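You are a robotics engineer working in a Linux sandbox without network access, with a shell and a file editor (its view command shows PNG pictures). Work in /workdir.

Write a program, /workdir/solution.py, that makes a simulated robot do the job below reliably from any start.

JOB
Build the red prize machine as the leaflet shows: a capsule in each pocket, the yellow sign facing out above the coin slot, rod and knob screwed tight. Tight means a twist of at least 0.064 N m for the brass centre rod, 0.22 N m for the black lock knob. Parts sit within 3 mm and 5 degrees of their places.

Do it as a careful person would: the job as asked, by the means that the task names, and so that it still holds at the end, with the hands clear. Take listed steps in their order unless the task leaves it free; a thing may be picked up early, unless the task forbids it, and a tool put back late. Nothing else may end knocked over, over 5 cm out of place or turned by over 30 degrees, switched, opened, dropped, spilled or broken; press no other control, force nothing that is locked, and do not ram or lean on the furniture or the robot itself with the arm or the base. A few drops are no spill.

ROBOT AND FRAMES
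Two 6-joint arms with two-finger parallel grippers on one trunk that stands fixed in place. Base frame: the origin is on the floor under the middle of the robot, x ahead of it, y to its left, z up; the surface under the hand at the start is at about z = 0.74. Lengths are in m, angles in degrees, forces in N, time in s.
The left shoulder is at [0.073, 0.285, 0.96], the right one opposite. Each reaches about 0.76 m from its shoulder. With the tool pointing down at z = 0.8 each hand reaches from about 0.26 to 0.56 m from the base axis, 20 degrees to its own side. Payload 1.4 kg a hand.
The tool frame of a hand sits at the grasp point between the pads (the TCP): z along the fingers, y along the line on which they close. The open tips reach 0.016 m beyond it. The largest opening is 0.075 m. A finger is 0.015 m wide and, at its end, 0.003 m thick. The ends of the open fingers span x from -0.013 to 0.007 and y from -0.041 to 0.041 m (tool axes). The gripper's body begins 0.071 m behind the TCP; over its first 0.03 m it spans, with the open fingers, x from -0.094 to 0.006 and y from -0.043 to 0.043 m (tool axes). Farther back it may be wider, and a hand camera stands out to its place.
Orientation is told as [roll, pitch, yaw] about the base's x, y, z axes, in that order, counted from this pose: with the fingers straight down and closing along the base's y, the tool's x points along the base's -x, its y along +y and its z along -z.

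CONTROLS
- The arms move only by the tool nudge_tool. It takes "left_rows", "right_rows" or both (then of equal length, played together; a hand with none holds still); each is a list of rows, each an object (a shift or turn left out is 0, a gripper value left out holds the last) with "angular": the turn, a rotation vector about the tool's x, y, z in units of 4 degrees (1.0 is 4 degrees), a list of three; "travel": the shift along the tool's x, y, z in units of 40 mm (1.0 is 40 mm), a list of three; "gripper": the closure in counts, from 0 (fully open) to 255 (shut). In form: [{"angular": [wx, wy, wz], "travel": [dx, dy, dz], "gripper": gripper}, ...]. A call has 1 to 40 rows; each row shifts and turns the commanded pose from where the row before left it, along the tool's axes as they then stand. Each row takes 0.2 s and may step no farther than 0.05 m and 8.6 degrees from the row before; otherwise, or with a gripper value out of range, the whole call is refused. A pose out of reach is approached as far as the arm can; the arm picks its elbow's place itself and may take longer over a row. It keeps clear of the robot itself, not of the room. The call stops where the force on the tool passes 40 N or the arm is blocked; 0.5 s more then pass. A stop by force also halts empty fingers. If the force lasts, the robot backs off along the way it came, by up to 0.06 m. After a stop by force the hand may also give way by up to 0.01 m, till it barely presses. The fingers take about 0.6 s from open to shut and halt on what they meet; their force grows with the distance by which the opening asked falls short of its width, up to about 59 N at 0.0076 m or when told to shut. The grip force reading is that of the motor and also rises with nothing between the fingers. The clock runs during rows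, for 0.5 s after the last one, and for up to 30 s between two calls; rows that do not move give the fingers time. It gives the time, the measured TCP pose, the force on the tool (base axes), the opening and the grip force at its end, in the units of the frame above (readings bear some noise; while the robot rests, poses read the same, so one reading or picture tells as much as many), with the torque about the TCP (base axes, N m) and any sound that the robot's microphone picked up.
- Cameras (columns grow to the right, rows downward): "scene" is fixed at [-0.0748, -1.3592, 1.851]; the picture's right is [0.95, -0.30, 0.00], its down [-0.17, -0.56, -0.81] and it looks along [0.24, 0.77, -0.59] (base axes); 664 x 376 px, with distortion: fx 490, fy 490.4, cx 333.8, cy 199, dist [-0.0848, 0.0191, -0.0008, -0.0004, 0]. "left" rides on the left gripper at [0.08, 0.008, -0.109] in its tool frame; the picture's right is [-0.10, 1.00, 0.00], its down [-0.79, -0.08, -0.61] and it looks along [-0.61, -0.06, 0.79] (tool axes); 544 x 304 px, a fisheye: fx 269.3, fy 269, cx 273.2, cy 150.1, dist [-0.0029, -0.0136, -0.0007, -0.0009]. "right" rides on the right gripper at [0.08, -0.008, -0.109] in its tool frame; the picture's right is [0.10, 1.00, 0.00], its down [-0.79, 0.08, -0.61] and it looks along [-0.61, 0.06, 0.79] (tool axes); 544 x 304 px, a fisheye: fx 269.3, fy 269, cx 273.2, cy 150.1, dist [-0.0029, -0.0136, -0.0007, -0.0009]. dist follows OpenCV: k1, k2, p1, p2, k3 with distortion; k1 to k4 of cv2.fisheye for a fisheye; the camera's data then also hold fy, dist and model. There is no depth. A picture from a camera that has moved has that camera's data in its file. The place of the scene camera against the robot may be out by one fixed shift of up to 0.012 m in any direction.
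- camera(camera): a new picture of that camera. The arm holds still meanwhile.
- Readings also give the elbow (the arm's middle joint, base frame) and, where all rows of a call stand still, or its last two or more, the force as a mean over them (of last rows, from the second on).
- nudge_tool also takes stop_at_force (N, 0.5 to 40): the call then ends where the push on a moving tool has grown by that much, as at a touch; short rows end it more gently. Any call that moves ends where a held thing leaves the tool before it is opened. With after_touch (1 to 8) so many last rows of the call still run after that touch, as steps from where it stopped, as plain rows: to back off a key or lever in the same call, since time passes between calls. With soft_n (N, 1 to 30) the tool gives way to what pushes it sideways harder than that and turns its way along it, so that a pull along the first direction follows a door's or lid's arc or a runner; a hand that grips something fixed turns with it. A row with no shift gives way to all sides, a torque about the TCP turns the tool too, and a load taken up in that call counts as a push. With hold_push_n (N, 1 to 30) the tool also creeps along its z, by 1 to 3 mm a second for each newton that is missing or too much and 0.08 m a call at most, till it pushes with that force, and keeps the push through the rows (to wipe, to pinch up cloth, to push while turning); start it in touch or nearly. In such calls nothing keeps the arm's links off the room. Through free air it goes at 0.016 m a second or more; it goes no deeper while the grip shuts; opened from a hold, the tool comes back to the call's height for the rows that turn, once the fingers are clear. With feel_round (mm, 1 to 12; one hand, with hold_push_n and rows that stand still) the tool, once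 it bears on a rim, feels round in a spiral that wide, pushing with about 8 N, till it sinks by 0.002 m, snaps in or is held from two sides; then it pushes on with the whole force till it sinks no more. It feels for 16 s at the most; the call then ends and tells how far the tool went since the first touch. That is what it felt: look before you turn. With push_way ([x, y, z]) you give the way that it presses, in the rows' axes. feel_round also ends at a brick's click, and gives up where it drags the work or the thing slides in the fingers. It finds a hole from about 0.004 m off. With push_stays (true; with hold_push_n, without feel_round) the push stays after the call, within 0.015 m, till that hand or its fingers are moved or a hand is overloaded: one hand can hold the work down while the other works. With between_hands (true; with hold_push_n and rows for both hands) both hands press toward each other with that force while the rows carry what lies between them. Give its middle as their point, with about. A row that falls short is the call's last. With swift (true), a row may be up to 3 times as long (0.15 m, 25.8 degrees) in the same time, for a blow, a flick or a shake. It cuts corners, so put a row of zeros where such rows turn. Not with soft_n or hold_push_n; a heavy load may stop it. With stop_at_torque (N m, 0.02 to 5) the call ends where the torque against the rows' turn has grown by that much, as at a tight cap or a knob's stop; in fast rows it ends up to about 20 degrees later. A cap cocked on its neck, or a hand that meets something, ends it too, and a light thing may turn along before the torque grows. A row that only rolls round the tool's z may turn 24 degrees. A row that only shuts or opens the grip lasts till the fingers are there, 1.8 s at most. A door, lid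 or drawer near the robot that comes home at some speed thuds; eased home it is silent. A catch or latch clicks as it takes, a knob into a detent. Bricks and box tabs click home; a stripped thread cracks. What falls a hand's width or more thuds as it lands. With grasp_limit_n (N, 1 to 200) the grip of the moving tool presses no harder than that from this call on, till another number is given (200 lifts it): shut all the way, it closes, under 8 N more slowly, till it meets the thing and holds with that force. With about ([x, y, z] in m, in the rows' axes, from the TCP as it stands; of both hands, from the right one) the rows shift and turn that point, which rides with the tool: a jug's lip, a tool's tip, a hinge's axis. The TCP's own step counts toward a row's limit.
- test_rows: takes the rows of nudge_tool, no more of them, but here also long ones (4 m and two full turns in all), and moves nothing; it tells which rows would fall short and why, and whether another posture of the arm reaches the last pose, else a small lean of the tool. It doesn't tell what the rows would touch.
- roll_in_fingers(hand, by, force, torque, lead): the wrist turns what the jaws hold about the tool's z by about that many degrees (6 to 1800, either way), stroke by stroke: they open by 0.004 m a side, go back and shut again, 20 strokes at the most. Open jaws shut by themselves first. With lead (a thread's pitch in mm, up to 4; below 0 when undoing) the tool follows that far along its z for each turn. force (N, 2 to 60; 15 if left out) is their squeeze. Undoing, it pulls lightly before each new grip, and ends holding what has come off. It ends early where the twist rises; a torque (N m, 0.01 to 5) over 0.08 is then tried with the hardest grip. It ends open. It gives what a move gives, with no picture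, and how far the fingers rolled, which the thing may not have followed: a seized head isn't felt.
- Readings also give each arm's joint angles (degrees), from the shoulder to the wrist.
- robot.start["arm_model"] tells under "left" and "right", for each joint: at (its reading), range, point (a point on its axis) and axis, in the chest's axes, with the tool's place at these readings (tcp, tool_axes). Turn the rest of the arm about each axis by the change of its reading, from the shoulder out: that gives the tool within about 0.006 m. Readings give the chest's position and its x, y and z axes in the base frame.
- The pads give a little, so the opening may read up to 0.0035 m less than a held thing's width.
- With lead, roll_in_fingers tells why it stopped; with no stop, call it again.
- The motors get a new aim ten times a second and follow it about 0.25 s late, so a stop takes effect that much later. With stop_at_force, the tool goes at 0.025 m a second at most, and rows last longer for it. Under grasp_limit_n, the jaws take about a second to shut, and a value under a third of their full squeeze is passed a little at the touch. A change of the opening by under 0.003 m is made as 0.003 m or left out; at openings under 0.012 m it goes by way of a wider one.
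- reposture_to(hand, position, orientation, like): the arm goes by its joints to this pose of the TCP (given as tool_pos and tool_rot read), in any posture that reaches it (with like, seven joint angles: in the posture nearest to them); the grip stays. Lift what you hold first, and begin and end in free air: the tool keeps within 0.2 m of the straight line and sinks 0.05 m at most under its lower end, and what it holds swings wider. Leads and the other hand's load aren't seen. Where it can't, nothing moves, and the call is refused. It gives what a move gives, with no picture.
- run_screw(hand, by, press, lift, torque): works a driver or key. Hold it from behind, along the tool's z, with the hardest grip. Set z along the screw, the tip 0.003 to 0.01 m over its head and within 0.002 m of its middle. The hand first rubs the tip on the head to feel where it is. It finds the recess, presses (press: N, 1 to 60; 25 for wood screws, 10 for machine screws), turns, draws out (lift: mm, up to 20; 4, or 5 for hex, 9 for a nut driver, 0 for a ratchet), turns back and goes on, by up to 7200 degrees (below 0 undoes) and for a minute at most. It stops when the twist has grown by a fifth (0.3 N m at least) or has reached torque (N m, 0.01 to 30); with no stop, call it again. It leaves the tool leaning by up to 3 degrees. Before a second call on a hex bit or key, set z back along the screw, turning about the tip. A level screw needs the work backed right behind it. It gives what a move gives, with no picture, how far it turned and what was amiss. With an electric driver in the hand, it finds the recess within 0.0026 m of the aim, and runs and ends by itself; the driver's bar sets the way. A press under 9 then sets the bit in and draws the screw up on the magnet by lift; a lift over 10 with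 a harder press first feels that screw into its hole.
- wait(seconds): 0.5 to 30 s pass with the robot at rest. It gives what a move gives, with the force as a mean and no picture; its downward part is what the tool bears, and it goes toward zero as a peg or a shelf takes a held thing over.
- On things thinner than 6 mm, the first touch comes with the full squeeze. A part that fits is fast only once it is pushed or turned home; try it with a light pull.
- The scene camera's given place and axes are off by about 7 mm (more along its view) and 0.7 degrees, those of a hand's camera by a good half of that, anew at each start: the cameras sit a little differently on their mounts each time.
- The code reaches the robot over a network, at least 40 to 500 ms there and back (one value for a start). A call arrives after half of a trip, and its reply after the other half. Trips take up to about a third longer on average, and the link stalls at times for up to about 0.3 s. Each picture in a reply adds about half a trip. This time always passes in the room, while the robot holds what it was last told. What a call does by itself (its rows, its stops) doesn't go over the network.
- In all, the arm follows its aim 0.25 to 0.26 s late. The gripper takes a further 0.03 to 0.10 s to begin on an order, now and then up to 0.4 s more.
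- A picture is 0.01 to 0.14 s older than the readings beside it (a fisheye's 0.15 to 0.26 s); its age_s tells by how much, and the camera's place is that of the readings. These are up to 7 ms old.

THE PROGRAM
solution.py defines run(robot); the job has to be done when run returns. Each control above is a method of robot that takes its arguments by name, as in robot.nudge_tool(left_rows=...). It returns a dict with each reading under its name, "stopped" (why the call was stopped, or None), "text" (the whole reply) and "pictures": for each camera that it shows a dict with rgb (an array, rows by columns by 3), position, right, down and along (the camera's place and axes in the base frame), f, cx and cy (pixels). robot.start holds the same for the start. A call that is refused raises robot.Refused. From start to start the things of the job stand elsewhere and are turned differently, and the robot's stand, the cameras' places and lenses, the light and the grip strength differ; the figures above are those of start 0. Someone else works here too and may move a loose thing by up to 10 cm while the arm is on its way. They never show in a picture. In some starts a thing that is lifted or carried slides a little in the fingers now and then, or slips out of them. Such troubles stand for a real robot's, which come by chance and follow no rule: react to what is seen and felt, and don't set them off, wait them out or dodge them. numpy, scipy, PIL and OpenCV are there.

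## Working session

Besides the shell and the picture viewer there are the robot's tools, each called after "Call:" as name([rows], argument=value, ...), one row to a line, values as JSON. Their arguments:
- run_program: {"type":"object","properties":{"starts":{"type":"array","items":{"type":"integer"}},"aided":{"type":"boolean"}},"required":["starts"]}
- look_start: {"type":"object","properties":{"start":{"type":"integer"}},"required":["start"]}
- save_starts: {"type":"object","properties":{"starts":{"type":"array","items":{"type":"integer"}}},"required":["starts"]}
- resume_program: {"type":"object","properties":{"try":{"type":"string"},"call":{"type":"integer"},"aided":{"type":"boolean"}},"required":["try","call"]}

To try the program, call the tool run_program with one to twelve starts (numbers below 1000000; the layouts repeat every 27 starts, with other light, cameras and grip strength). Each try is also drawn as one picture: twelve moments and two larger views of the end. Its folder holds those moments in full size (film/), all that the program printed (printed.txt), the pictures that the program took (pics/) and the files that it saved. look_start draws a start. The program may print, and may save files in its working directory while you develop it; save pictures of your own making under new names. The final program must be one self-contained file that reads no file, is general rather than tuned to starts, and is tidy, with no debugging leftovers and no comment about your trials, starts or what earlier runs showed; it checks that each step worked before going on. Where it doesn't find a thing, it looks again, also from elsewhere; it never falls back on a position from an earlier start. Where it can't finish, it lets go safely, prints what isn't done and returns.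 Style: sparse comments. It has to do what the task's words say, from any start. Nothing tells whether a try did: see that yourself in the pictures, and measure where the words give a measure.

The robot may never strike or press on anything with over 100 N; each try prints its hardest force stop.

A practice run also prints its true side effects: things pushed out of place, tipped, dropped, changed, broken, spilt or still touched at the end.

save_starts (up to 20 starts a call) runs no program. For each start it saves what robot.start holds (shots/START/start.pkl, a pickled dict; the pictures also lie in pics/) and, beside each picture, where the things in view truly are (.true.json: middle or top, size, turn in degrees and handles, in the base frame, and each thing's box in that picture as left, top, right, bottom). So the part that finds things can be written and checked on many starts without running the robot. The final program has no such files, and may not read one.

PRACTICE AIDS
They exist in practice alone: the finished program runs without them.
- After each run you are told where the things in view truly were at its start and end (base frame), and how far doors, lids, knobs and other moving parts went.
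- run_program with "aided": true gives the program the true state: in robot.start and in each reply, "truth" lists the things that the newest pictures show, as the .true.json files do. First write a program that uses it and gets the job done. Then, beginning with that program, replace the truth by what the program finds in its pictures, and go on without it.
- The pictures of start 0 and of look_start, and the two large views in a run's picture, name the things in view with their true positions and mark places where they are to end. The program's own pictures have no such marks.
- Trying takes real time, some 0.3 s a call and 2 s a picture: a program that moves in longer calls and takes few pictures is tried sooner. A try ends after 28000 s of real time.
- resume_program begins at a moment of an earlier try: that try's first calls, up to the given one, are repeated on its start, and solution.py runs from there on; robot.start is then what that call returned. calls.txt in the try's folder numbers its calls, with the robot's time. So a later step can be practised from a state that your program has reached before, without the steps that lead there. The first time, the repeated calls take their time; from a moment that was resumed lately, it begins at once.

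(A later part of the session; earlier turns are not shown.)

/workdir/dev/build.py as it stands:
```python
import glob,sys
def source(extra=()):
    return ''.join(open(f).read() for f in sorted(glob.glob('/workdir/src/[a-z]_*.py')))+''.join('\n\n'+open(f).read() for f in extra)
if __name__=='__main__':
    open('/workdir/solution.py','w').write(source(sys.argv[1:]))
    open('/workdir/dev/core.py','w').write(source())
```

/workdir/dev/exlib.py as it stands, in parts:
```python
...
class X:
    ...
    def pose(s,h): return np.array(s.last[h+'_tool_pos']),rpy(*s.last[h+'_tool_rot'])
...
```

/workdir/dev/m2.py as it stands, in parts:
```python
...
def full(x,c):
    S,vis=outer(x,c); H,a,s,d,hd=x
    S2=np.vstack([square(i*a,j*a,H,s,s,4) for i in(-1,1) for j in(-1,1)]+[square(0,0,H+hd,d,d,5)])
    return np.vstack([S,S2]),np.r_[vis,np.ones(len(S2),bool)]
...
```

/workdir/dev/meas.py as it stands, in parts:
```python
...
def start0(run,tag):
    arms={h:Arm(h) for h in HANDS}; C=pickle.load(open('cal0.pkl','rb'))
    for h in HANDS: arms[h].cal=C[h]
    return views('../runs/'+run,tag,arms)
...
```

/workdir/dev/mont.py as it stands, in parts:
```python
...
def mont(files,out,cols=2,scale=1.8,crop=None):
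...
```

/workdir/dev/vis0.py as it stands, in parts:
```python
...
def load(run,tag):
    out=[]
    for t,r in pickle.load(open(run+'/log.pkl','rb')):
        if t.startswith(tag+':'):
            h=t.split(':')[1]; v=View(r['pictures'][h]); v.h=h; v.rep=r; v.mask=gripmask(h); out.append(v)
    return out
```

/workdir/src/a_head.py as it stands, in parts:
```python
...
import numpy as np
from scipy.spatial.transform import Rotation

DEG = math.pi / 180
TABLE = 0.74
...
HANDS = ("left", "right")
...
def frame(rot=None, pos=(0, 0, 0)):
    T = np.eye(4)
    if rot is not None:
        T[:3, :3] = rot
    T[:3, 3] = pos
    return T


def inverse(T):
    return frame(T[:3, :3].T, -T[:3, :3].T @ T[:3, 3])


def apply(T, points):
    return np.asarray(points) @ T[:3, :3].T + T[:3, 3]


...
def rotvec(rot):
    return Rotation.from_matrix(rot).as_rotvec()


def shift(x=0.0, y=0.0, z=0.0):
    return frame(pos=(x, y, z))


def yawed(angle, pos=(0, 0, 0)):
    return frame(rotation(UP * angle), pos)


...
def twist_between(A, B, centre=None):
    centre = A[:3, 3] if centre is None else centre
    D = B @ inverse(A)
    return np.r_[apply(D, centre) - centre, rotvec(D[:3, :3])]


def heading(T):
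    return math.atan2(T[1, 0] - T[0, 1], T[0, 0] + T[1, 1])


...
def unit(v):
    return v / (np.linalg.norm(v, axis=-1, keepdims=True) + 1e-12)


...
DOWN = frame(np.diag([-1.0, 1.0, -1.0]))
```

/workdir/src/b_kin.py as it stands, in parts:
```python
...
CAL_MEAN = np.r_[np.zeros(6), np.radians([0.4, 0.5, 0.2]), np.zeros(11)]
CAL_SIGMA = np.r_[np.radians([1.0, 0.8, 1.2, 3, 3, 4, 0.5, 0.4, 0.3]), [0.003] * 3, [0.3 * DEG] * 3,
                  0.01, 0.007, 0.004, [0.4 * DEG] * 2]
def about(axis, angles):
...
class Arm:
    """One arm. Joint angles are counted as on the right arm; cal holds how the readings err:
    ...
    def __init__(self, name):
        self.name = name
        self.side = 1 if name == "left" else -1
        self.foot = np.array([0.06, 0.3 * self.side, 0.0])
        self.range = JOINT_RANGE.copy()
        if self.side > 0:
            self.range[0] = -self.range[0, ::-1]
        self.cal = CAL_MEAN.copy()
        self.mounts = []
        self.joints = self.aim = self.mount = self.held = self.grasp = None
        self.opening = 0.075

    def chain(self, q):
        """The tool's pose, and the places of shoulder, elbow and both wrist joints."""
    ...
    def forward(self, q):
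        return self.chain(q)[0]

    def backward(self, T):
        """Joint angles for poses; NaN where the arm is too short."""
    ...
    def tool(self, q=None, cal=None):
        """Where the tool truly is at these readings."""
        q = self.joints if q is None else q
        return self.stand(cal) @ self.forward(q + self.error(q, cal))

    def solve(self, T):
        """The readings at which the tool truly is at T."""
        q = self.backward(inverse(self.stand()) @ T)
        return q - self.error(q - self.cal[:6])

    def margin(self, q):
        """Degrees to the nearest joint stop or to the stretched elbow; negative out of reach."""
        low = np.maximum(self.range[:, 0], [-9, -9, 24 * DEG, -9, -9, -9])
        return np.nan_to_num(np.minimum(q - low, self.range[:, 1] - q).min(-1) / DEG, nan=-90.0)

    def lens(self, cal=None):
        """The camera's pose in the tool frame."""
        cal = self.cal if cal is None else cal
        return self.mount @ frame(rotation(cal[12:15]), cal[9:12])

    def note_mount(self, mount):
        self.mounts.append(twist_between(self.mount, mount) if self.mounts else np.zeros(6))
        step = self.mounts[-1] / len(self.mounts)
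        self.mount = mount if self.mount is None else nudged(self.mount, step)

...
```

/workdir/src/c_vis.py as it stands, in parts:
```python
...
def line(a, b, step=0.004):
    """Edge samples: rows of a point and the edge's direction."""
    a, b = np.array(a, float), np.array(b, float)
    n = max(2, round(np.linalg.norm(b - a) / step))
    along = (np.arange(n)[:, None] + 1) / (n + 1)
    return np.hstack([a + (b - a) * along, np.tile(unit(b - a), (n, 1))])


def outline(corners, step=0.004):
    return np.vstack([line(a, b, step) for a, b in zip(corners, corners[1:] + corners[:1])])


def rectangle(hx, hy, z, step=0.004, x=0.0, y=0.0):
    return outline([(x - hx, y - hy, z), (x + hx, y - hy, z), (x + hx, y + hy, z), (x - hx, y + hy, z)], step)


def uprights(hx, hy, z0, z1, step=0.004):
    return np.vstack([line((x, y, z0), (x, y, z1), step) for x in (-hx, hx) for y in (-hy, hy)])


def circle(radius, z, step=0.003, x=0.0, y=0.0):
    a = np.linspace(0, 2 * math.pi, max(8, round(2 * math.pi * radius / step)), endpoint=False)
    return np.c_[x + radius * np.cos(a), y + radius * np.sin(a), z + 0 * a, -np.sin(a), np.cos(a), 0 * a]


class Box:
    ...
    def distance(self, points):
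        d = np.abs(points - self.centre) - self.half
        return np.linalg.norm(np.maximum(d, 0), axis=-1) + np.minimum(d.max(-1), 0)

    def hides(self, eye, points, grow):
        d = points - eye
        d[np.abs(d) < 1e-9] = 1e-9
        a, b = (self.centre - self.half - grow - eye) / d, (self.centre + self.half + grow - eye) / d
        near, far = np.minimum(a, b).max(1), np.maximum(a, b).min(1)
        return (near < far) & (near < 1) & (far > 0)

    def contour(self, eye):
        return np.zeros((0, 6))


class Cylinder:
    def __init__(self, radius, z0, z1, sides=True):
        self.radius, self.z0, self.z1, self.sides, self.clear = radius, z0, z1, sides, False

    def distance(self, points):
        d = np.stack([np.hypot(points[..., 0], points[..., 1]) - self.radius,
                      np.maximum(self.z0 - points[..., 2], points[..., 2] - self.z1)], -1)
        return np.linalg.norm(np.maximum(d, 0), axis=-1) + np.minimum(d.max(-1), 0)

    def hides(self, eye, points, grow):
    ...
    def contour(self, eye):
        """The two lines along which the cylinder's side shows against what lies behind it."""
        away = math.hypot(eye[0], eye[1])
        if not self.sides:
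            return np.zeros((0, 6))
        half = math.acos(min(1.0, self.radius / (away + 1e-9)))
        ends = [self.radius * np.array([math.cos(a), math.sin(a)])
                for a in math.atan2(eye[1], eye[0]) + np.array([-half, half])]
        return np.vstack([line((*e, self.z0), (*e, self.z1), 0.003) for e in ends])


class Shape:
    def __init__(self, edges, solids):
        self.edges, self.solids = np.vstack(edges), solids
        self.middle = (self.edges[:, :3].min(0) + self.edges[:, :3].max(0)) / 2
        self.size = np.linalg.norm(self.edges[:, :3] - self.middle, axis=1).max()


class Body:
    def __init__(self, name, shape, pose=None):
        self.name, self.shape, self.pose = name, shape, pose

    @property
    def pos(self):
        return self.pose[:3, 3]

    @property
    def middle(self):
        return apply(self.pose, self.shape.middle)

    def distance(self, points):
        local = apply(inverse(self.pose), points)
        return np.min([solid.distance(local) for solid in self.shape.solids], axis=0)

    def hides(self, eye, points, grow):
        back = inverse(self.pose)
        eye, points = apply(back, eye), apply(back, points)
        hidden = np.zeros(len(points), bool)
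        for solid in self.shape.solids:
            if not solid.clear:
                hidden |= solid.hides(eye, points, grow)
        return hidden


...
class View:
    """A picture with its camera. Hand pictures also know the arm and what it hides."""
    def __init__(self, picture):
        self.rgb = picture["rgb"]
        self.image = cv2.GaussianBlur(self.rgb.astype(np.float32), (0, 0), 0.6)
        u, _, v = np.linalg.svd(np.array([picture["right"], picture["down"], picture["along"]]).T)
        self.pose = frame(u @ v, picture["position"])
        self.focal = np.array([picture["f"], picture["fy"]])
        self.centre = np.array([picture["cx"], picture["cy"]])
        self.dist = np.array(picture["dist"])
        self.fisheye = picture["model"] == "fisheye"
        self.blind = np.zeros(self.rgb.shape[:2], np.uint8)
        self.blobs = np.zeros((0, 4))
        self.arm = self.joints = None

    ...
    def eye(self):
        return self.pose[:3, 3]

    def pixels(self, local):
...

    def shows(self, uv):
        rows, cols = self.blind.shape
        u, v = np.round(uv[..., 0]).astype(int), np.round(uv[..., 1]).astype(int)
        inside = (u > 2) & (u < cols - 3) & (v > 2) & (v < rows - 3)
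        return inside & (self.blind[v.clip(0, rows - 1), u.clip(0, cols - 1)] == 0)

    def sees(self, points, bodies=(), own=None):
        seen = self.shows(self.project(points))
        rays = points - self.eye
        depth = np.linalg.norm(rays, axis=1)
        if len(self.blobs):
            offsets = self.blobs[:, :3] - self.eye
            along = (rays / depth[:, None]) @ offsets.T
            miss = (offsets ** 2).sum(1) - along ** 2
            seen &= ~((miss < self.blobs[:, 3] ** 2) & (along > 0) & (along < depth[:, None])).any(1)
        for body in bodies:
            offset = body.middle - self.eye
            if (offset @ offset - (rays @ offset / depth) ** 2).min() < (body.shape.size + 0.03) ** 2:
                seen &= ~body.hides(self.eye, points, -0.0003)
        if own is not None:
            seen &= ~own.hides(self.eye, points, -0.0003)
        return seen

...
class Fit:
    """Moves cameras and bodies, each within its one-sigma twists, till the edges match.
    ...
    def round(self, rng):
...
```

View /tmp/a.png

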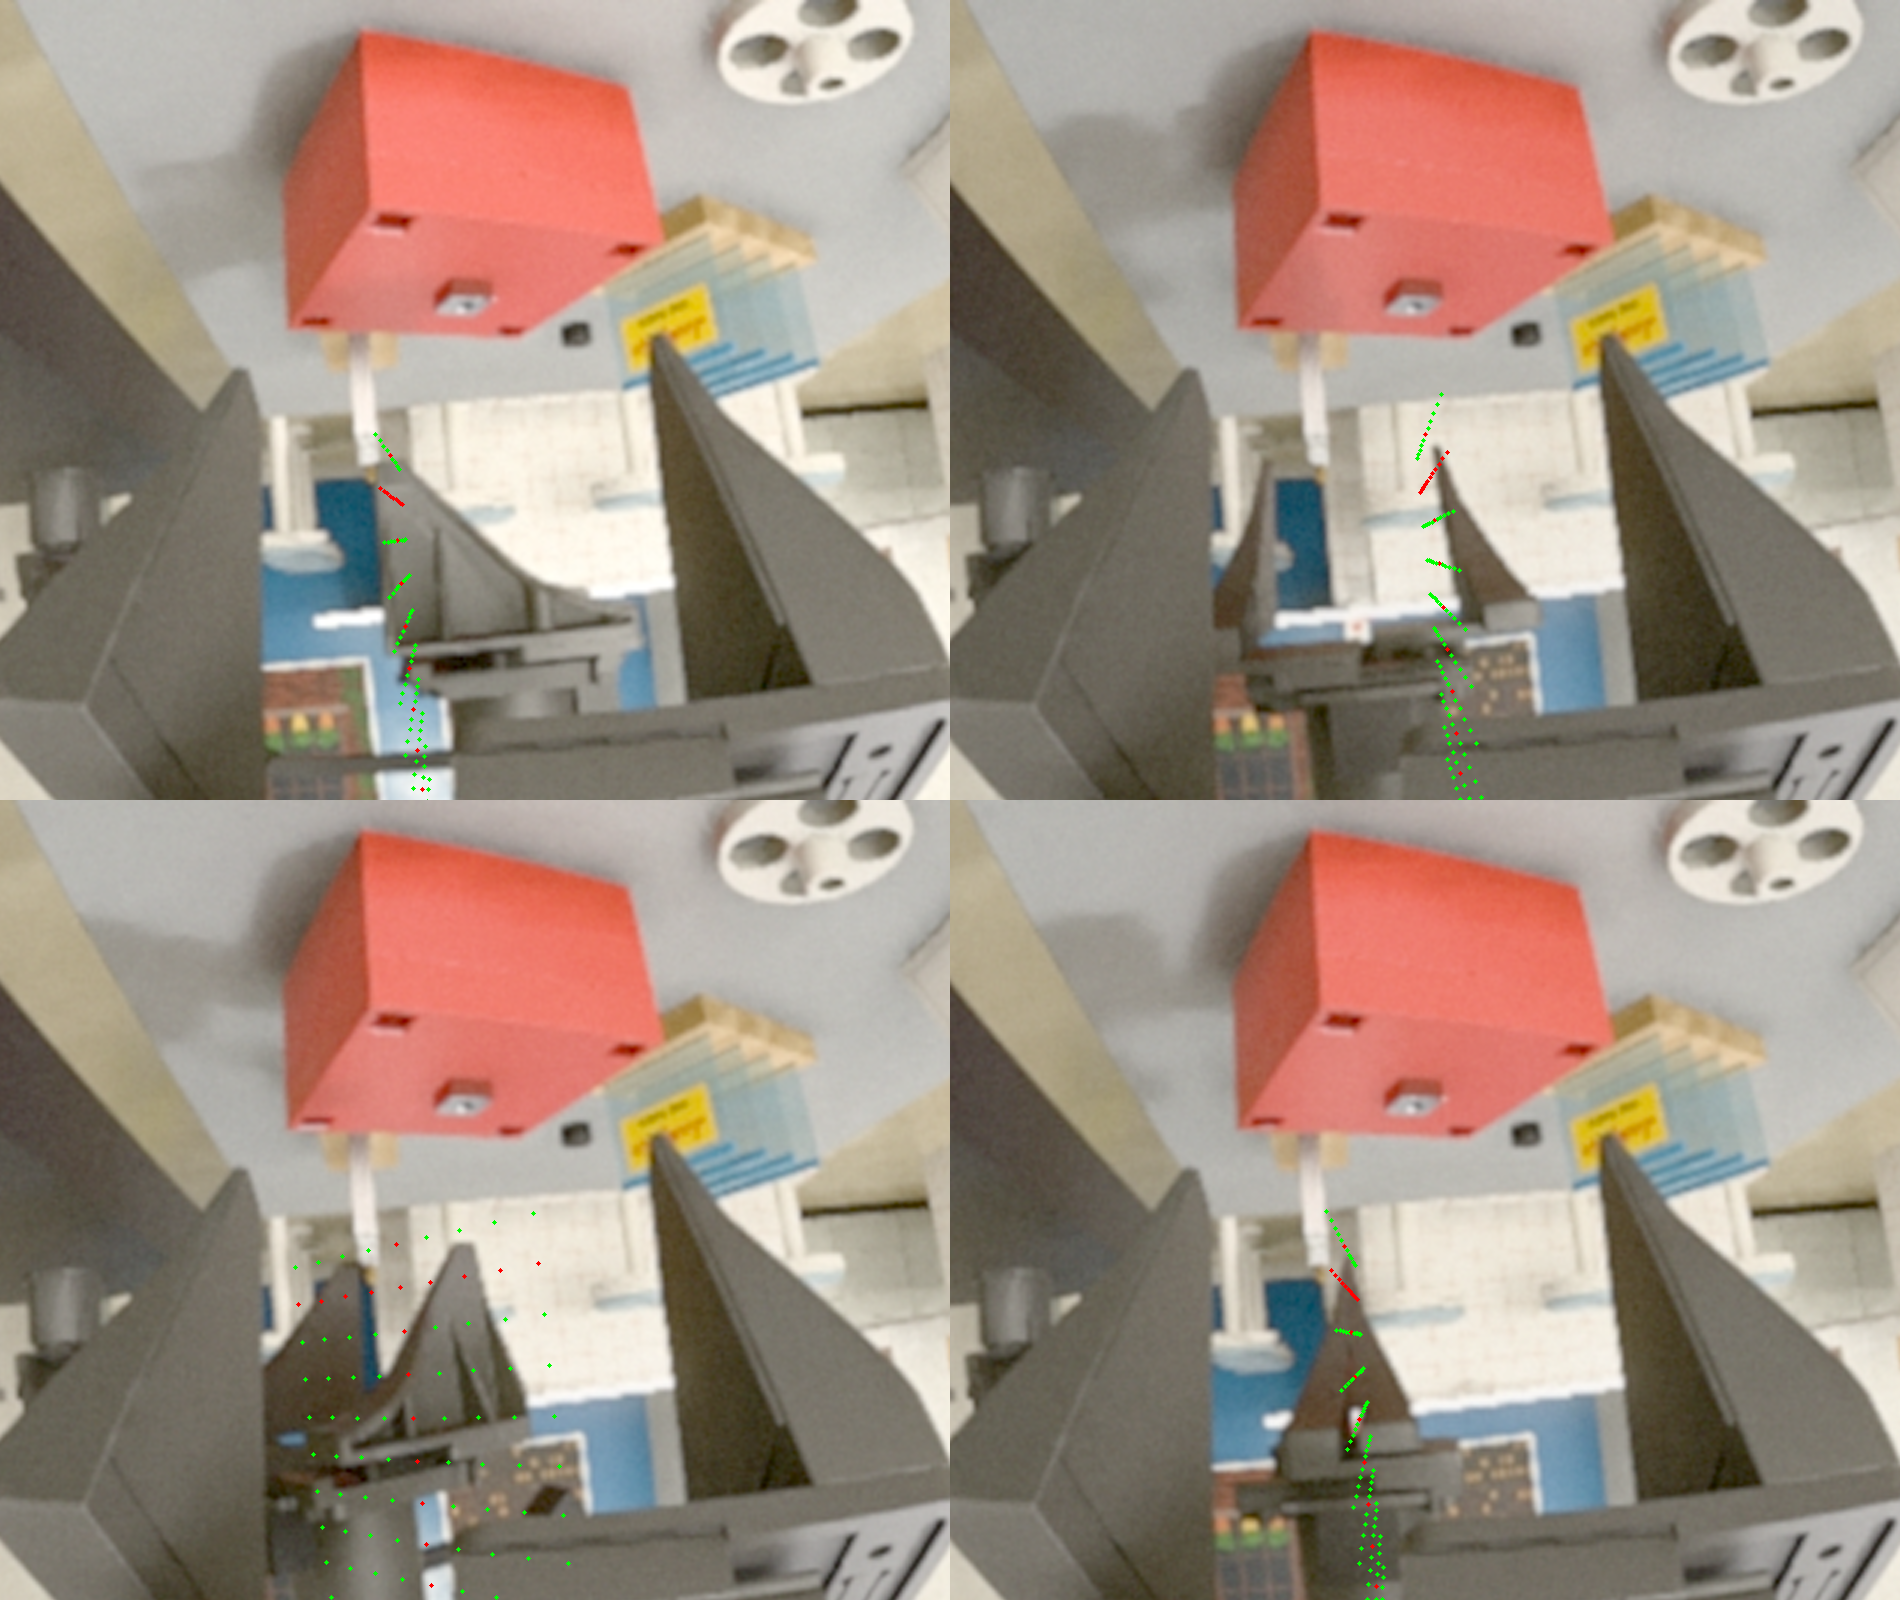

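```bash
cd /workdir; export OPENBLAS_NUM_THREADS=1; python3 - <<'E'
s=open('src/c_vis.py').read()
a=s.index('class Shape:'); b=s.index('class Body:')
s=s[:a]+'''class Shape:
    """Edges that show in pictures, and solids that hide them and must not be hit."""

    def __init__(self, edges, solids):
        self.edges, self.solids = np.vstack(edges), solids
        self.skin = np.vstack([solid.skin() for solid in solids])
        self.middle = (self.skin.min(0) + self.skin.max(0)) / 2
        self.size = np.linalg.norm(self.skin - self.middle, axis=1).max()


'''+s[b:]
s=s.replace('''    def contour(self, eye):
        return np.zeros((0, 6))
''','''    def contour(self, eye):
        return np.zeros((0, 6))

    def skin(self):
        steps = [np.linspace(-1, 1, 2 + int(h / 0.008)) for h in self.half]
        grid = np.array(list(itertools.product(*steps)))
        return self.centre + self.half * grid[(np.abs(grid) > 0.999).sum(1) > 1]
''')
s=s.replace('''        return np.vstack([line((*e, self.z0), (*e, self.z1), 0.003) for e in ends])
''','''        return np.vstack([line((*e, self.z0), (*e, self.z1), 0.003) for e in ends])

    def skin(self):
        levels = np.linspace(self.z0, self.z1, 2 + int((self.z1 - self.z0) / 0.02))
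        return np.vstack([circle(self.radius, z, 0.014)[:, :3] for z in levels])
''')
s=s.replace('''        self.name, self.shape, self.pose = name, shape, pose
''','''        self.name, self.shape, self.pose = name, shape, pose
        self.seat = None
''')
s=s.replace('''        self.blind = np.zeros(self.rgb.shape[:2], np.uint8)
        self.blobs = np.zeros((0, 4))
''','''        rows, cols = np.indices(self.rgb.shape[:2])
        rim = 1.06 * self.focal[0] if self.fisheye else np.inf
        self.blind = (np.hypot(cols - self.centre[0], rows - self.centre[1]) > rim).astype(np.uint8)
''')
s=s.replace('''        if len(self.blobs):
            offsets = self.blobs[:, :3] - self.eye
            along = (rays / depth[:, None]) @ offsets.T
            miss = (offsets ** 2).sum(1) - along ** 2
            seen &= ~((miss < self.blobs[:, 3] ** 2) & (along > 0) & (along < depth[:, None])).any(1)
''','')
s=s.replace('''    def shows(self, uv):''','''    def blot(self, pieces, balls, grow):
        """Marks as hidden what lies behind convex pieces and balls."""
        mask = np.zeros_like(self.blind)
        for piece in pieces:
            local = (piece - self.eye) @ self.pose[:3, :3]
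            if local[:, 2].min() > 0.005:
                cv2.fillConvexPoly(mask, cv2.convexHull(self.pixels(local).round().astype(np.int32)), 1)
        for ball in balls:
            local = (ball[:3] - self.eye) @ self.pose[:3, :3]
            if local[2] > 0.005:
                radius = 1.1 * self.focal[0] * ball[3] / np.linalg.norm(local)
                cv2.circle(mask, self.pixels(local).round().astype(int).tolist(), int(radius), 1, -1)
        self.blind |= cv2.dilate(mask, cv2.getStructuringElement(cv2.MORPH_ELLIPSE, (2 * grow + 1,) * 2))

    def shows(self, uv):''')
open('src/c_vis.py','w').write(s)
s=open('src/b_kin.py').read()
s=s.replace('''        self.opening = 0.075
''','''        self.opening = 0.075
        self.force = np.zeros(3)
''')
open('src/b_kin.py','w').write(s)
E
cat > src/d_parts.py <<'E'


# ---------------------------------------------------------------- the kit (origins at the foot, z up)

DECK, DRIVE_TOP, CORNER, POCKET = 0.092, 0.102, 0.057, 0.03
QUARTERS = np.arange(4) * math.pi / 2
CORNERS = [(x, y) for x in (-CORNER, CORNER) for y in (-CORNER, CORNER)]


def grooved(z):
    side = [(-7, -7), (-2.2, -7), (-2.2, -3.7), (2.2, -3.7), (2.2, -7)]
    return outline([tuple(apply(yawed(a), (x / 1000, y / 1000, z))) for a in QUARTERS for x, y in side], 0.002)


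def block(hx, hy, height):
    return Shape([rectangle(hx, hy, height), rectangle(hx, hy, 0, 0.008)], [Box(hx, hy, 0, height)])


BASE = Shape([rectangle(0.07, 0.07, DECK), rectangle(0.07, 0.07, 0.002, 0.006), uprights(0.07, 0.07, 0, DECK, 0.006),
              rectangle(0.0112, 0.0112, DRIVE_TOP, 0.003), circle(0.004, DRIVE_TOP)]
             + [rectangle(0.0077, 0.0077, DECK, 0.003, x, y) for x, y in CORNERS],
             [Box(0.07, 0.07, 0, DECK), Box(0.011, 0.011, DECK, DRIVE_TOP),
              Box(0.034, 0.002, 0.002, 0.087, y=-0.072), Box(0.025, 0.011, 0.04, 0.07, y=-0.081)])
WHEEL = Shape([circle(0.0493, 0.014), circle(0.0493, 0, 0.006), circle(0.012, 0.036), circle(0.0065, 0.036, 0.002)]
              + [circle(0.015, 0.014, 0.003, POCKET * math.cos(a), POCKET * math.sin(a)) for a in QUARTERS],
              [Cylinder(0.049, 0, 0.014, sides=False), Cylinder(0.012, 0.014, 0.036)])
CAPSULE = Shape([circle(0.014, 0.001, 0.002), circle(0.014, 0.0075, 0.002)],
                [Cylinder(0.014, 0, 0.0075), Cylinder(0.014, 0.0075, 0.024, clear=True),
                 Cylinder(0.009, 0.024, 0.033, sides=False, clear=True)])
ROD = Shape([circle(0.0058, 0.12, 0.002), circle(0.0037, 0.133, 0.002), circle(0.0058, 0.01, 0.002)],
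            [Cylinder(0.004, 0, 0.01), Cylinder(0.0059, 0.01, 0.12), Cylinder(0.004, 0.12, 0.133)])
POST = Shape([grooved(0.124), uprights(0.0069, 0.0069, 0, 0.124), rectangle(0.0069, 0.0069, 0, 0.002)],
             [Box(0.0069, 0.0069, 0, 0.1234)])
PANE_EDGES = [rectangle(0.053, 0.0015, 0.1), rectangle(0.053, 0.0015, 0.094), uprights(0.053, 0.0015, 0, 0.1, 0.008),
              line((-0.053, 0, 0), (0.053, 0, 0))]
PANE_SOLIDS = [Box(0.053, 0.0015, 0.094, 0.1), Box(0.053, 0.0015, 0, 0.094, clear=True)]
PANE = Shape(PANE_EDGES, PANE_SOLIDS)
SIGN = Shape(PANE_EDGES + [outline([(x, -0.0017, z) for x, z in
                                    ((-0.0425, 0.046), (0.0425, 0.046), (0.0425, 0.087), (-0.0425, 0.087))])],
             PANE_SOLIDS + [Box(0.042, 0.0002, 0.0465, 0.0865, y=-0.0015)])
LID = Shape([rectangle(0.07, 0.07, 0.0098), rectangle(0.07, 0.07, 0), circle(0.0166, 0.0275), circle(0.0064, 0.028, 0.002)],
            [Box(0.07, 0.07, 0, 0.0098), Cylinder(0.0168, 0.0098, 0.0275)])
KNOB = Shape([circle(0.015, 0, 0.002), circle(0.015, 0.0158), circle(0.0132, 0.018, 0.002)],
             [Cylinder(0.015, 0, 0.0158), Cylinder(0.0132, 0.0158, 0.018, sides=False)])
POST_RACK, PANE_RACK, TRAY = block(0.096, 0.03, 0.035), block(0.0663, 0.071, 0.022), block(0.099, 0.0285, 0.011)


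# ---------------------------------------------------------------- the robot's bulk

FINGER = np.array([[16, 8, 3], [9, 11, 5], [2, 14, 7], [-6, 20, 9], [-14, 27, 11], [-22, 34, 14], [-31, 42, 17],
                   [-42, 56, 22], [-52, 80, 26], [-58, 94, 29], [-71, 94, 29]]) / 1000
HAND_BALLS = np.array([(x, y, -86, 19) for x in (-80, -56, -32, -8) for y in (-28, 0, 28)]
                      + [(-44, 0, -120, 38), (-44, 0, -150, 38), (10, 0, -118, 22), (40, 0, -120, 22),
                         (76, 0, -122, 28)]) / 1000
STAND = Body("stand", Shape([np.zeros((0, 6))], [Box(0.15, 0.42, 0.6, 0.92, x=-0.02), Box(0.06, 0.08, 0.9, 1.6, x=-0.04)]),
             np.eye(4))


def finger_pieces(opening):
    """Convex pieces of both fingers and of the slide that bears them, in the tool frame."""
    pieces = []
    for side in (-1, 1):
        rings = [[(x, side * (opening / 2 + y), z) for x in (0.006, -reach) for y in (0, thick)]
                 for z, reach, thick in FINGER]
        pieces += [np.array(a + b) for a, b in zip(rings, rings[1:])]
    for y in np.linspace(-0.066, 0.044, 6):
        pieces.append(np.array(list(itertools.product((0.008, -0.094), (y, y + 0.022), (-0.06, -0.1)))))
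    return pieces


def finger_points(opening):
    return np.array([(x, side * (opening / 2 + y), z, 0) for side in (-1, 1) for z, reach, thick in FINGER
                     for x in np.linspace(0.006, -reach, 2 + int(reach / 0.011)) for y in (0, thick)])


def carried(T, balls):
    """Balls given in the tool frame, at each of the tool poses T."""
    points = balls[:, :3] @ np.swapaxes(T[..., :3, :3], -1, -2) + T[..., None, :3, 3]
    return np.concatenate([points, np.broadcast_to(balls[:, 3:], points.shape[:-1] + (1,))], -1)


def link_balls(arm, q):
    shoulder, elbow, bend, wrist = np.moveaxis(arm.chain(q)[1], -2, 0)
    points = [shoulder + (elbow - shoulder) * t for t in (0.5, 0.75, 1)]
    points += [elbow + (bend - elbow) * t for t in (0.2, 0.4, 0.6, 0.8, 1)] + [wrist]
    points = np.stack(points, -2)
    return np.concatenate([points, np.full(points.shape[:-1] + (1,), 0.048)], -1)


def rough_balls(arm, q, opening):
    """A coarse hull of the whole arm, for keeping the arms apart."""
    fingers = [(x, side * (opening / 2 + y), z, r) for side in (-1, 1) for x, y, z, r in
               ((-0.003, 0.002, 0.005, 0.012), (-0.012, 0.006, -0.02, 0.02), (-0.02, 0.012, -0.05, 0.028),
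                (-0.065, 0.012, -0.06, 0.028))]
    return np.concatenate([carried(arm.tool(q), np.vstack([fingers, HAND_BALLS])), link_balls(arm, q)], -2)
E
cat > src/e_room.py <<'E'


# ---------------------------------------------------------------- free space

class Room:
    """What stands on the table, and ways for the arms between it."""

    def __init__(self, arms):
        self.arms = arms
        self.bodies = []
        self.floor = TABLE
        self.rng = np.random.default_rng(1)

    def other(self, arm):
        return next(a for a in self.arms if a is not arm)

    def standing(self, but=()):
        held = [arm.held for arm in self.arms]
        return [b for b in self.bodies if b.pose is not None and b not in held and b not in but]

    def gaps(self, balls, bodies, far=0.06):
        """For each row of balls, the least distance to the bodies."""
        flat = balls.reshape(-1, 4)
        gaps = np.full(len(flat), far)
        for body in bodies:
            offset = flat[:, :3] - body.middle
            near = np.flatnonzero(np.einsum("ij,ij->i", offset, offset) < (body.shape.size + gaps + flat[:, 3]) ** 2)
            if len(near):
                gaps[near] = np.minimum(gaps[near], body.distance(flat[near, :3]) - flat[near, 3])
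        return gaps.reshape(balls.shape[:-1]).min(-1)

    def clearance(self, arm, q, opening=None, but=(), loaded=True, alone=False):
        """The room left round the arm, with what it holds, at each row of joint readings."""
        q = np.atleast_2d(q)
        opening = arm.opening if opening is None else opening
        hand = [finger_points(opening), HAND_BALLS]
        if loaded and arm.held:
            skin = apply(arm.grasp, arm.held.shape.skin)
            hand.append(np.c_[skin, np.zeros(len(skin))])
        balls = np.concatenate([carried(arm.tool(q), np.vstack(hand)), link_balls(arm, q)[:, 3:]], 1)
        room = np.minimum(self.gaps(balls, self.standing(but) + [STAND]), (balls[..., 2] - balls[..., 3]).min(1) - self.floor)
        other = self.other(arm)
        if not alone:
            mine, theirs = rough_balls(arm, q, opening), rough_balls(other, other.joints, other.opening)
            if loaded and arm.held:
                mine = np.concatenate([mine, carried(arm.tool(q), hand[2][::4])], 1)
            squares = (mine[..., :3] ** 2).sum(-1)[..., None] + (theirs[:, :3] ** 2).sum(1) - 2 * mine[..., :3] @ theirs[:, :3].T
            apart = np.sqrt(np.maximum(squares, 0)) - mine[..., 3:] - theirs[:, 3]
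            room = np.minimum(room, apart.min((1, 2)) - 0.02)
            if other.held:
                room = np.minimum(room, self.gaps(balls, [other.held]))
        return room

    def between(self, arm, a, b, step=0.012):
        return np.linspace(a, b, 2 + int(self.effort(a, b) / step))

    @staticmethod
    def effort(a, b):
        return np.linalg.norm((b - a) * [0.45, 0.4, 0.35, 0.22, 0.2, 0.1], axis=-1)

    def passable(self, arm, a, b, wanted):
        """Whether the straight way in joint space is free; wanted(q) is the room asked for."""
        way = self.between(arm, a, b)[1:-1]
        for some in (way[2::5], np.delete(way, np.s_[2::5], 0)):
            if len(some) and (self.clearance(arm, some) < wanted(some)).any():
                return False
        return True

    def route(self, arm, goal, room=0.02):
        """Joint readings to pass through on a free way to goal, or None."""
        ends = np.array([arm.joints, goal])
        tight = np.minimum(self.clearance(arm, ends), room) - 0.002

        def wanted(q):
            return np.minimum((tight + 0.25 * self.effort(q[:, None], ends)).min(1), room)

        if self.passable(arm, *ends, wanted):
            return ends
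        tools = arm.tool(ends)
        nodes = [arm.solve(shift(z=z) @ T @ shift(z=-back)) for T in tools for z in (0, 0.03, 0.07, 0.12) for back in (0, 0.04)]
        blend = self.rng.uniform(-0.1, 1.1, (120, 1))
        nodes += list(ends[0] + (ends[1] - ends[0]) * blend + [0, -0.15, -0.15, 0, 0, 0]
                      + self.rng.normal(0, 1, (120, 6)) * [0.25, 0.25, 0.25, 0.3, 0.2, 0.3])
        nodes = np.array(nodes)
        nodes = nodes[arm.margin(nodes) > 3]
        nodes = np.vstack([ends, nodes[self.clearance(arm, nodes) > wanted(nodes)][:70]])
        cost = self.effort(nodes[:, None], nodes[None]) + 0.03
        checked = {(0, 1): False}
        cost[0, 1] = cost[1, 0] = np.inf
        while len(checked) < 250:
            before = dijkstra(cost, indices=0, return_predecessors=True)[1]
            if before[1] < 0:
                return None
            chain = [1]
            while chain[-1]:
                chain.append(before[chain[-1]])
            for a, b in zip(chain, chain[1:]):
                key = (min(a, b), max(a, b))
                if key not in checked:
                    checked[key] = self.passable(arm, nodes[a], nodes[b], wanted)
                if not checked[key]:
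                    cost[a, b] = cost[b, a] = np.inf
                    break
            else:
                return nodes[chain[::-1]]
        return None

    def outlooks(self, arm, target, distance, elevation, count=2500):
        """Joint readings from which the camera has target above the fingers, and the camera's poses."""
        draw = self.rng.uniform
        rays = about(2, draw(-math.pi, math.pi, count)) @ about(1, math.pi / 2 + draw(*elevation, count) * DEG)
        cameras = np.tile(np.eye(4), (count, 1, 1))
        cameras[:, :3, :3] = rays @ about(2, draw(-math.pi, math.pi, count)) @ about(0, -draw(13, 18, count) * DEG)
        cameras[:, :3, 3] = target - rays[..., 2] * draw(*distance, (count, 1))
        q = arm.solve(cameras @ inverse(arm.lens()))
        good = arm.margin(q) > 6
        return q[good], cameras[good]

    def exposed(self, arm, eye, points, but=()):
        """The share of points that neither the things nor the other arm hide from eye."""
        other = self.other(arm)
        balls = rough_balls(other, other.joints, other.opening)
        rays, offsets = points - eye, balls[:, :3] - eye
        along = unit(rays) @ offsets.T
        hidden = (((offsets ** 2).sum(1) - along ** 2 < balls[:, 3] ** 2) & (along > 0)
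                  & (along < np.linalg.norm(rays, axis=1)[:, None])).any(1)
        for body in self.standing(but):
            if np.linalg.norm(body.middle - points.mean(0)) < 0.3:
                hidden |= body.hides(eye, points, -0.0005)
        return 1 - hidden.mean()
E
cat > src/f_rig.py <<'E'


# ---------------------------------------------------------------- the robot

class Rig:
    """Moves the arms, takes pictures, and learns the arms' errors from every sight of the base."""

    def __init__(self, robot):
        self.robot = robot
        self.left, self.right = self.arms = [Arm(name) for name in HANDS]
        self.room = Room(self.arms)
        self.base = Body("base", BASE)
        self.belief = np.r_[np.zeros(3), CAL_MEAN, CAL_MEAN]
        self.doubt = np.diag(np.r_[1, 1, 1, CAL_SIGMA, CAL_SIGMA] ** 2)
        self.calibrated = False
        self.text = ""
        self.read(robot.start)
        for arm in self.arms:
            arm.aim = arm.joints
            self.view(arm, robot.start["pictures"][arm.name])

    def read(self, reply):
        self.text = reply.get("text", "")
        for arm in self.arms:
            rot = Rotation.from_euler("xyz", reply[arm.name + "_tool_rot"], degrees=True).as_matrix()
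            arm.joints = arm.backward(frame(rot, reply[arm.name + "_tool_pos"]) @ DOWN)
            arm.opening = reply[arm.name + "_gripper_width"]
            arm.force = np.array(reply[arm.name + "_contact_force"])
            if arm.held:
                arm.held.pose = arm.tool() @ arm.grasp

    def play(self, arm, path, opening=None, **options):
        """Aims at each row of joint readings in turn. False if something stopped the arm."""
        poses = arm.forward(np.vstack([arm.aim, path]))
        rows = []
        for a, b in zip(poses, poses[1:]):
            step = inverse(a) @ b
            rows.append({"travel": (step[:3, 3] / 0.04).tolist(), "angular": (rotvec(step[:3, :3]) / (4 * DEG)).tolist()})
        if opening is not None:
            rows[0]["gripper"] = int(np.clip(round(255 * (1 - opening / 0.075)), 0, 255))
        for first in range(0, len(rows), 40):
            reply = self.robot.nudge_tool(**{arm.name + "_rows": rows[first:first + 40]}, **options)
            self.read(reply)
            if reply["stopped"] or "out of reach" in self.text:
                arm.aim = arm.joints
                return False
        arm.aim = np.array(path[-1])
        return True

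    def follow(self, arm, corners, pace=0.04, rest=1, **options):
        """Goes through joint readings on straight legs, easing in and out."""
        path = []
        for a, b in zip(corners, corners[1:]):
            for count in itertools.count(1):
                t = np.linspace(0, 1, count + 1)[:, None]
                leg = a + (b - a) * (0.5 * t + 0.5 * t * t * (3 - 2 * t))
                T = arm.forward(leg)
                turn = np.einsum("nij,nij->n", T[1:, :3, :3], T[:-1, :3, :3]).min()
                if np.linalg.norm(np.diff(T[:, :3, 3], axis=0), axis=1).max() < pace and turn > 1 + 2 * math.cos(pace * 3.4):
                    break
            path += list(leg[1:])
        return self.play(arm, path + [path[-1]] * rest, **options)

    def travel(self, arm, goal, opening=None):
        """Takes a free way to the joint readings goal. False if there is none."""
        for _ in range(3):
            corners = self.room.route(arm, goal)
            if corners is None:
                return False
            corners[0] = arm.aim
            if self.follow(arm, corners, 0.03 if arm.held else 0.04, opening=opening):
                return True
        return False

    def view(self, arm, picture=None):
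        view = View(picture or self.robot.camera(camera=arm.name)["pictures"][arm.name])
        if len(arm.mounts) < 12:
            arm.note_mount(inverse(arm.forward(arm.joints)) @ view.pose)
        view.arm, view.joints = arm, arm.backward(view.pose @ inverse(arm.mount))
        view.pose = arm.tool(view.joints) @ arm.lens()
        other = self.room.other(arm)
        view.blot([apply(arm.tool(view.joints), p) for p in finger_pieces(arm.opening)], [], 3 if self.calibrated else 9)
        balls = np.vstack([carried(other.tool(), HAND_BALLS), link_balls(other, other.joints)])
        view.blot([apply(other.tool(), p) for p in finger_pieces(other.opening)], balls, 2 if self.calibrated else 20)
        return view

    def sighting(self, trace):
        """The base's pose before a camera, with the weight that it deserves."""
        view = trace.view
        motion = trace.motion(self.base.middle)
        cov = np.linalg.inv((motion.T * trace.sure) @ motion / Fit.NOISE ** 2 + np.diag([100.0] * 3 + [1.0] * 3))
        play = view.arm.play(view.joints, self.base.middle)
        return view.arm, view.joints, inverse(view.pose) @ self.base.pose, np.linalg.cholesky(np.linalg.inv(cov + play @ play.T)).T

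    def learn(self, sightings, keep=True):
        """Updates the base's place and both arms' errors."""
        def misfit(x, arm, joints, seen, weight):
            base, cal = yawed(x[2], (x[0], x[1], TABLE)), x[spans[arm]]
            return weight @ twist_between(base, arm.tool(joints, cal) @ arm.lens(cal) @ seen, apply(base, BASE.middle))

        spans = {self.left: np.arange(3, 23), self.right: np.arange(23, 43)}
        self.belief[:3] = *self.base.pos[:2], heading(self.base.pose)
        x = np.r_[self.belief[:3], self.left.cal, self.right.cal]
        for _ in range(2 if self.calibrated else 4):
            information = np.linalg.inv(self.doubt)
            slope = information @ (x - self.belief)
            for sighting in sightings:
                error = misfit(x, *sighting)
                rates = np.zeros((6, len(x)))
                for i in np.r_[0:3, spans[sighting[0]]]:
                    rates[:, i] = (misfit(x + 1e-6 * (np.arange(len(x)) == i), *sighting) - error) / 1e-6
                trust = 1 / (1 + error @ error / (12 if self.calibrated else 100))
                information += trust * rates.T @ rates
                slope += trust * rates.T @ error
            x = x - np.linalg.solve(information, slope)
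        for arm, span in spans.items():
            arm.cal = x[span]
        self.put_base(yawed(x[2], (x[0], x[1], TABLE)))
        if keep:
            self.belief, self.doubt = x, np.linalg.inv(information)

    def put_base(self, pose):
        self.base.pose = pose
        for body in self.room.bodies:
            if body.seat is not None:
                body.pose = pose @ body.seat

    def loosen_base(self, by=0.003):
        self.doubt[:3, :3] += np.diag([by, by, by / 0.1]) ** 2
E
sed -i 's/^from scipy.spatial.transform import Rotation/from scipy.sparse.csgraph import dijkstra\nfrom scipy.spatial.transform import Rotation/' src/a_head.py
python3 dev/build.py; cd dev; cat > t3.py <<'E'
from meas import *
V=start0('005_start0','grip'); C=pickle.load(open('cal0.pkl','rb'))
a=Arm('right'); a.cal=C['right']; ims=[]
for v in [V[0],V[2],V[5]]+start0('005_start0','self'):
    r=v.rep; v.blind[:]=0; arm=v.arm; h=arm.name; o='right' if h=='left' else 'left'; a=Arm(o); a.cal=C[o]
    a.joints=a.backward(frame(rpy(*r[o+'_tool_rot']),r[o+'_tool_pos']))
    v.blot([apply(arm.tool(v.joints), p) for p in finger_pieces(r[h+'_gripper_width'])], [], 0)
    v.blot([apply(a.tool(), p) for p in finger_pieces(r[o+'_gripper_width'])], np.vstack([carried(a.tool(), HAND_BALLS), link_balls(a, a.joints)]), 0)
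    im=cv2.resize(np.clip((v.rgb[:,:,::-1]/255.)**.6*255,0,255).astype(np.uint8),None,fx=1.7,fy=1.7); m=cv2.resize(v.blind,None,fx=1.7,fy=1.7,interpolation=0)
    cv2.drawContours(im,cv2.findContours(m,1,1)[0],-1,(0,255,0),1); ims.append(im)
mont(ims,'/tmp/a.png',2,1)
E
python3 t3.py
```

```text
Traceback (most recent call last):
  File "/workdir/dev/t3.py", line 1, in <module>
    from meas import *
  File "/workdir/dev/meas.py", line 1, in <module>
    from t1 import *
  File "/workdir/dev/t1.py", line 1, in <module>
    from core import *
  File "/workdir/dev/core.py", line 594, in <module>
    [Cylinder(0.014, 0, 0.0075), Cylinder(0.014, 0.0075, 0.024, clear=True),
                                 ~~~~~~~~^^^^^^^^^^^^^^^^^^^^^^^^^^^^^^^^^^
TypeError: Cylinder.__init__() got an unexpected keyword argument 'clear'
```

View /tmp/a.png

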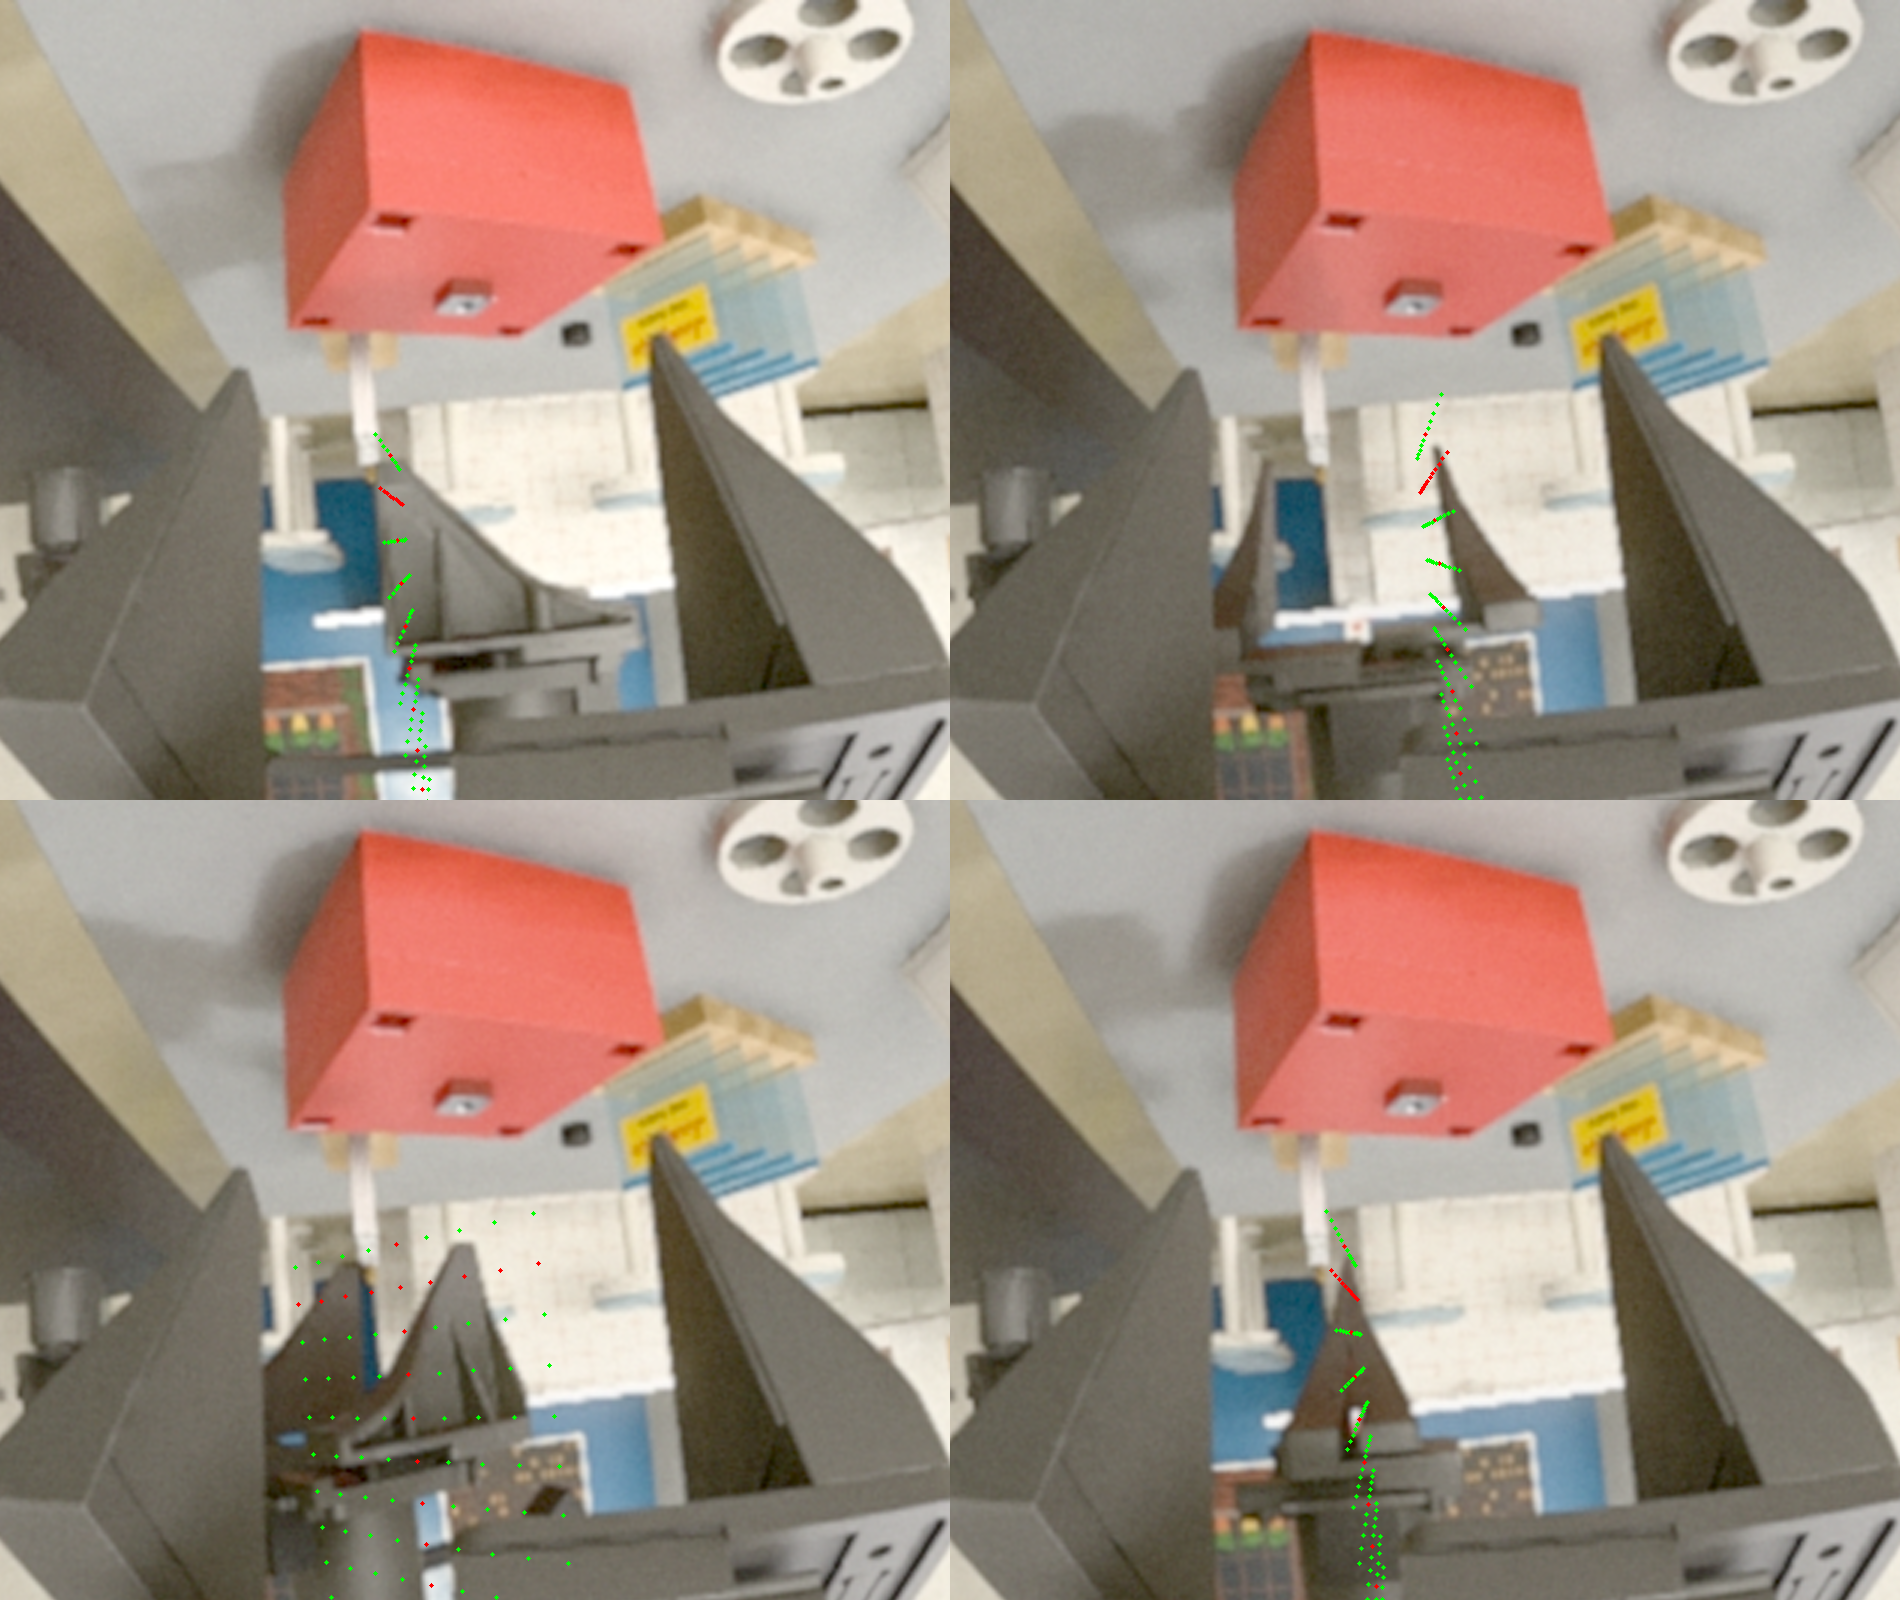

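```bash
cd /workdir; export OPENBLAS_NUM_THREADS=1; python3 - <<'E'
s=open('src/c_vis.py').read()
s=s.replace('''    def __init__(self, radius, z0, z1, sides=True):
        self.radius, self.z0, self.z1, self.sides, self.clear = radius, z0, z1, sides, False''','''    def __init__(self, radius, z0, z1, sides=True, clear=False):
        self.radius, self.z0, self.z1, self.sides, self.clear = radius, z0, z1, sides, clear''')
open('src/c_vis.py','w').write(s)
E
python3 dev/build.py; cd dev; sed -i "s/mont(ims,'\/tmp\/a.png',2,1)/mont([ims[0],ims[2],ims[3]],'\/tmp\/a.png',2,.9)/" t3.py; rm /tmp/a.png; python3 t3.py
```

```text
(no output)
```

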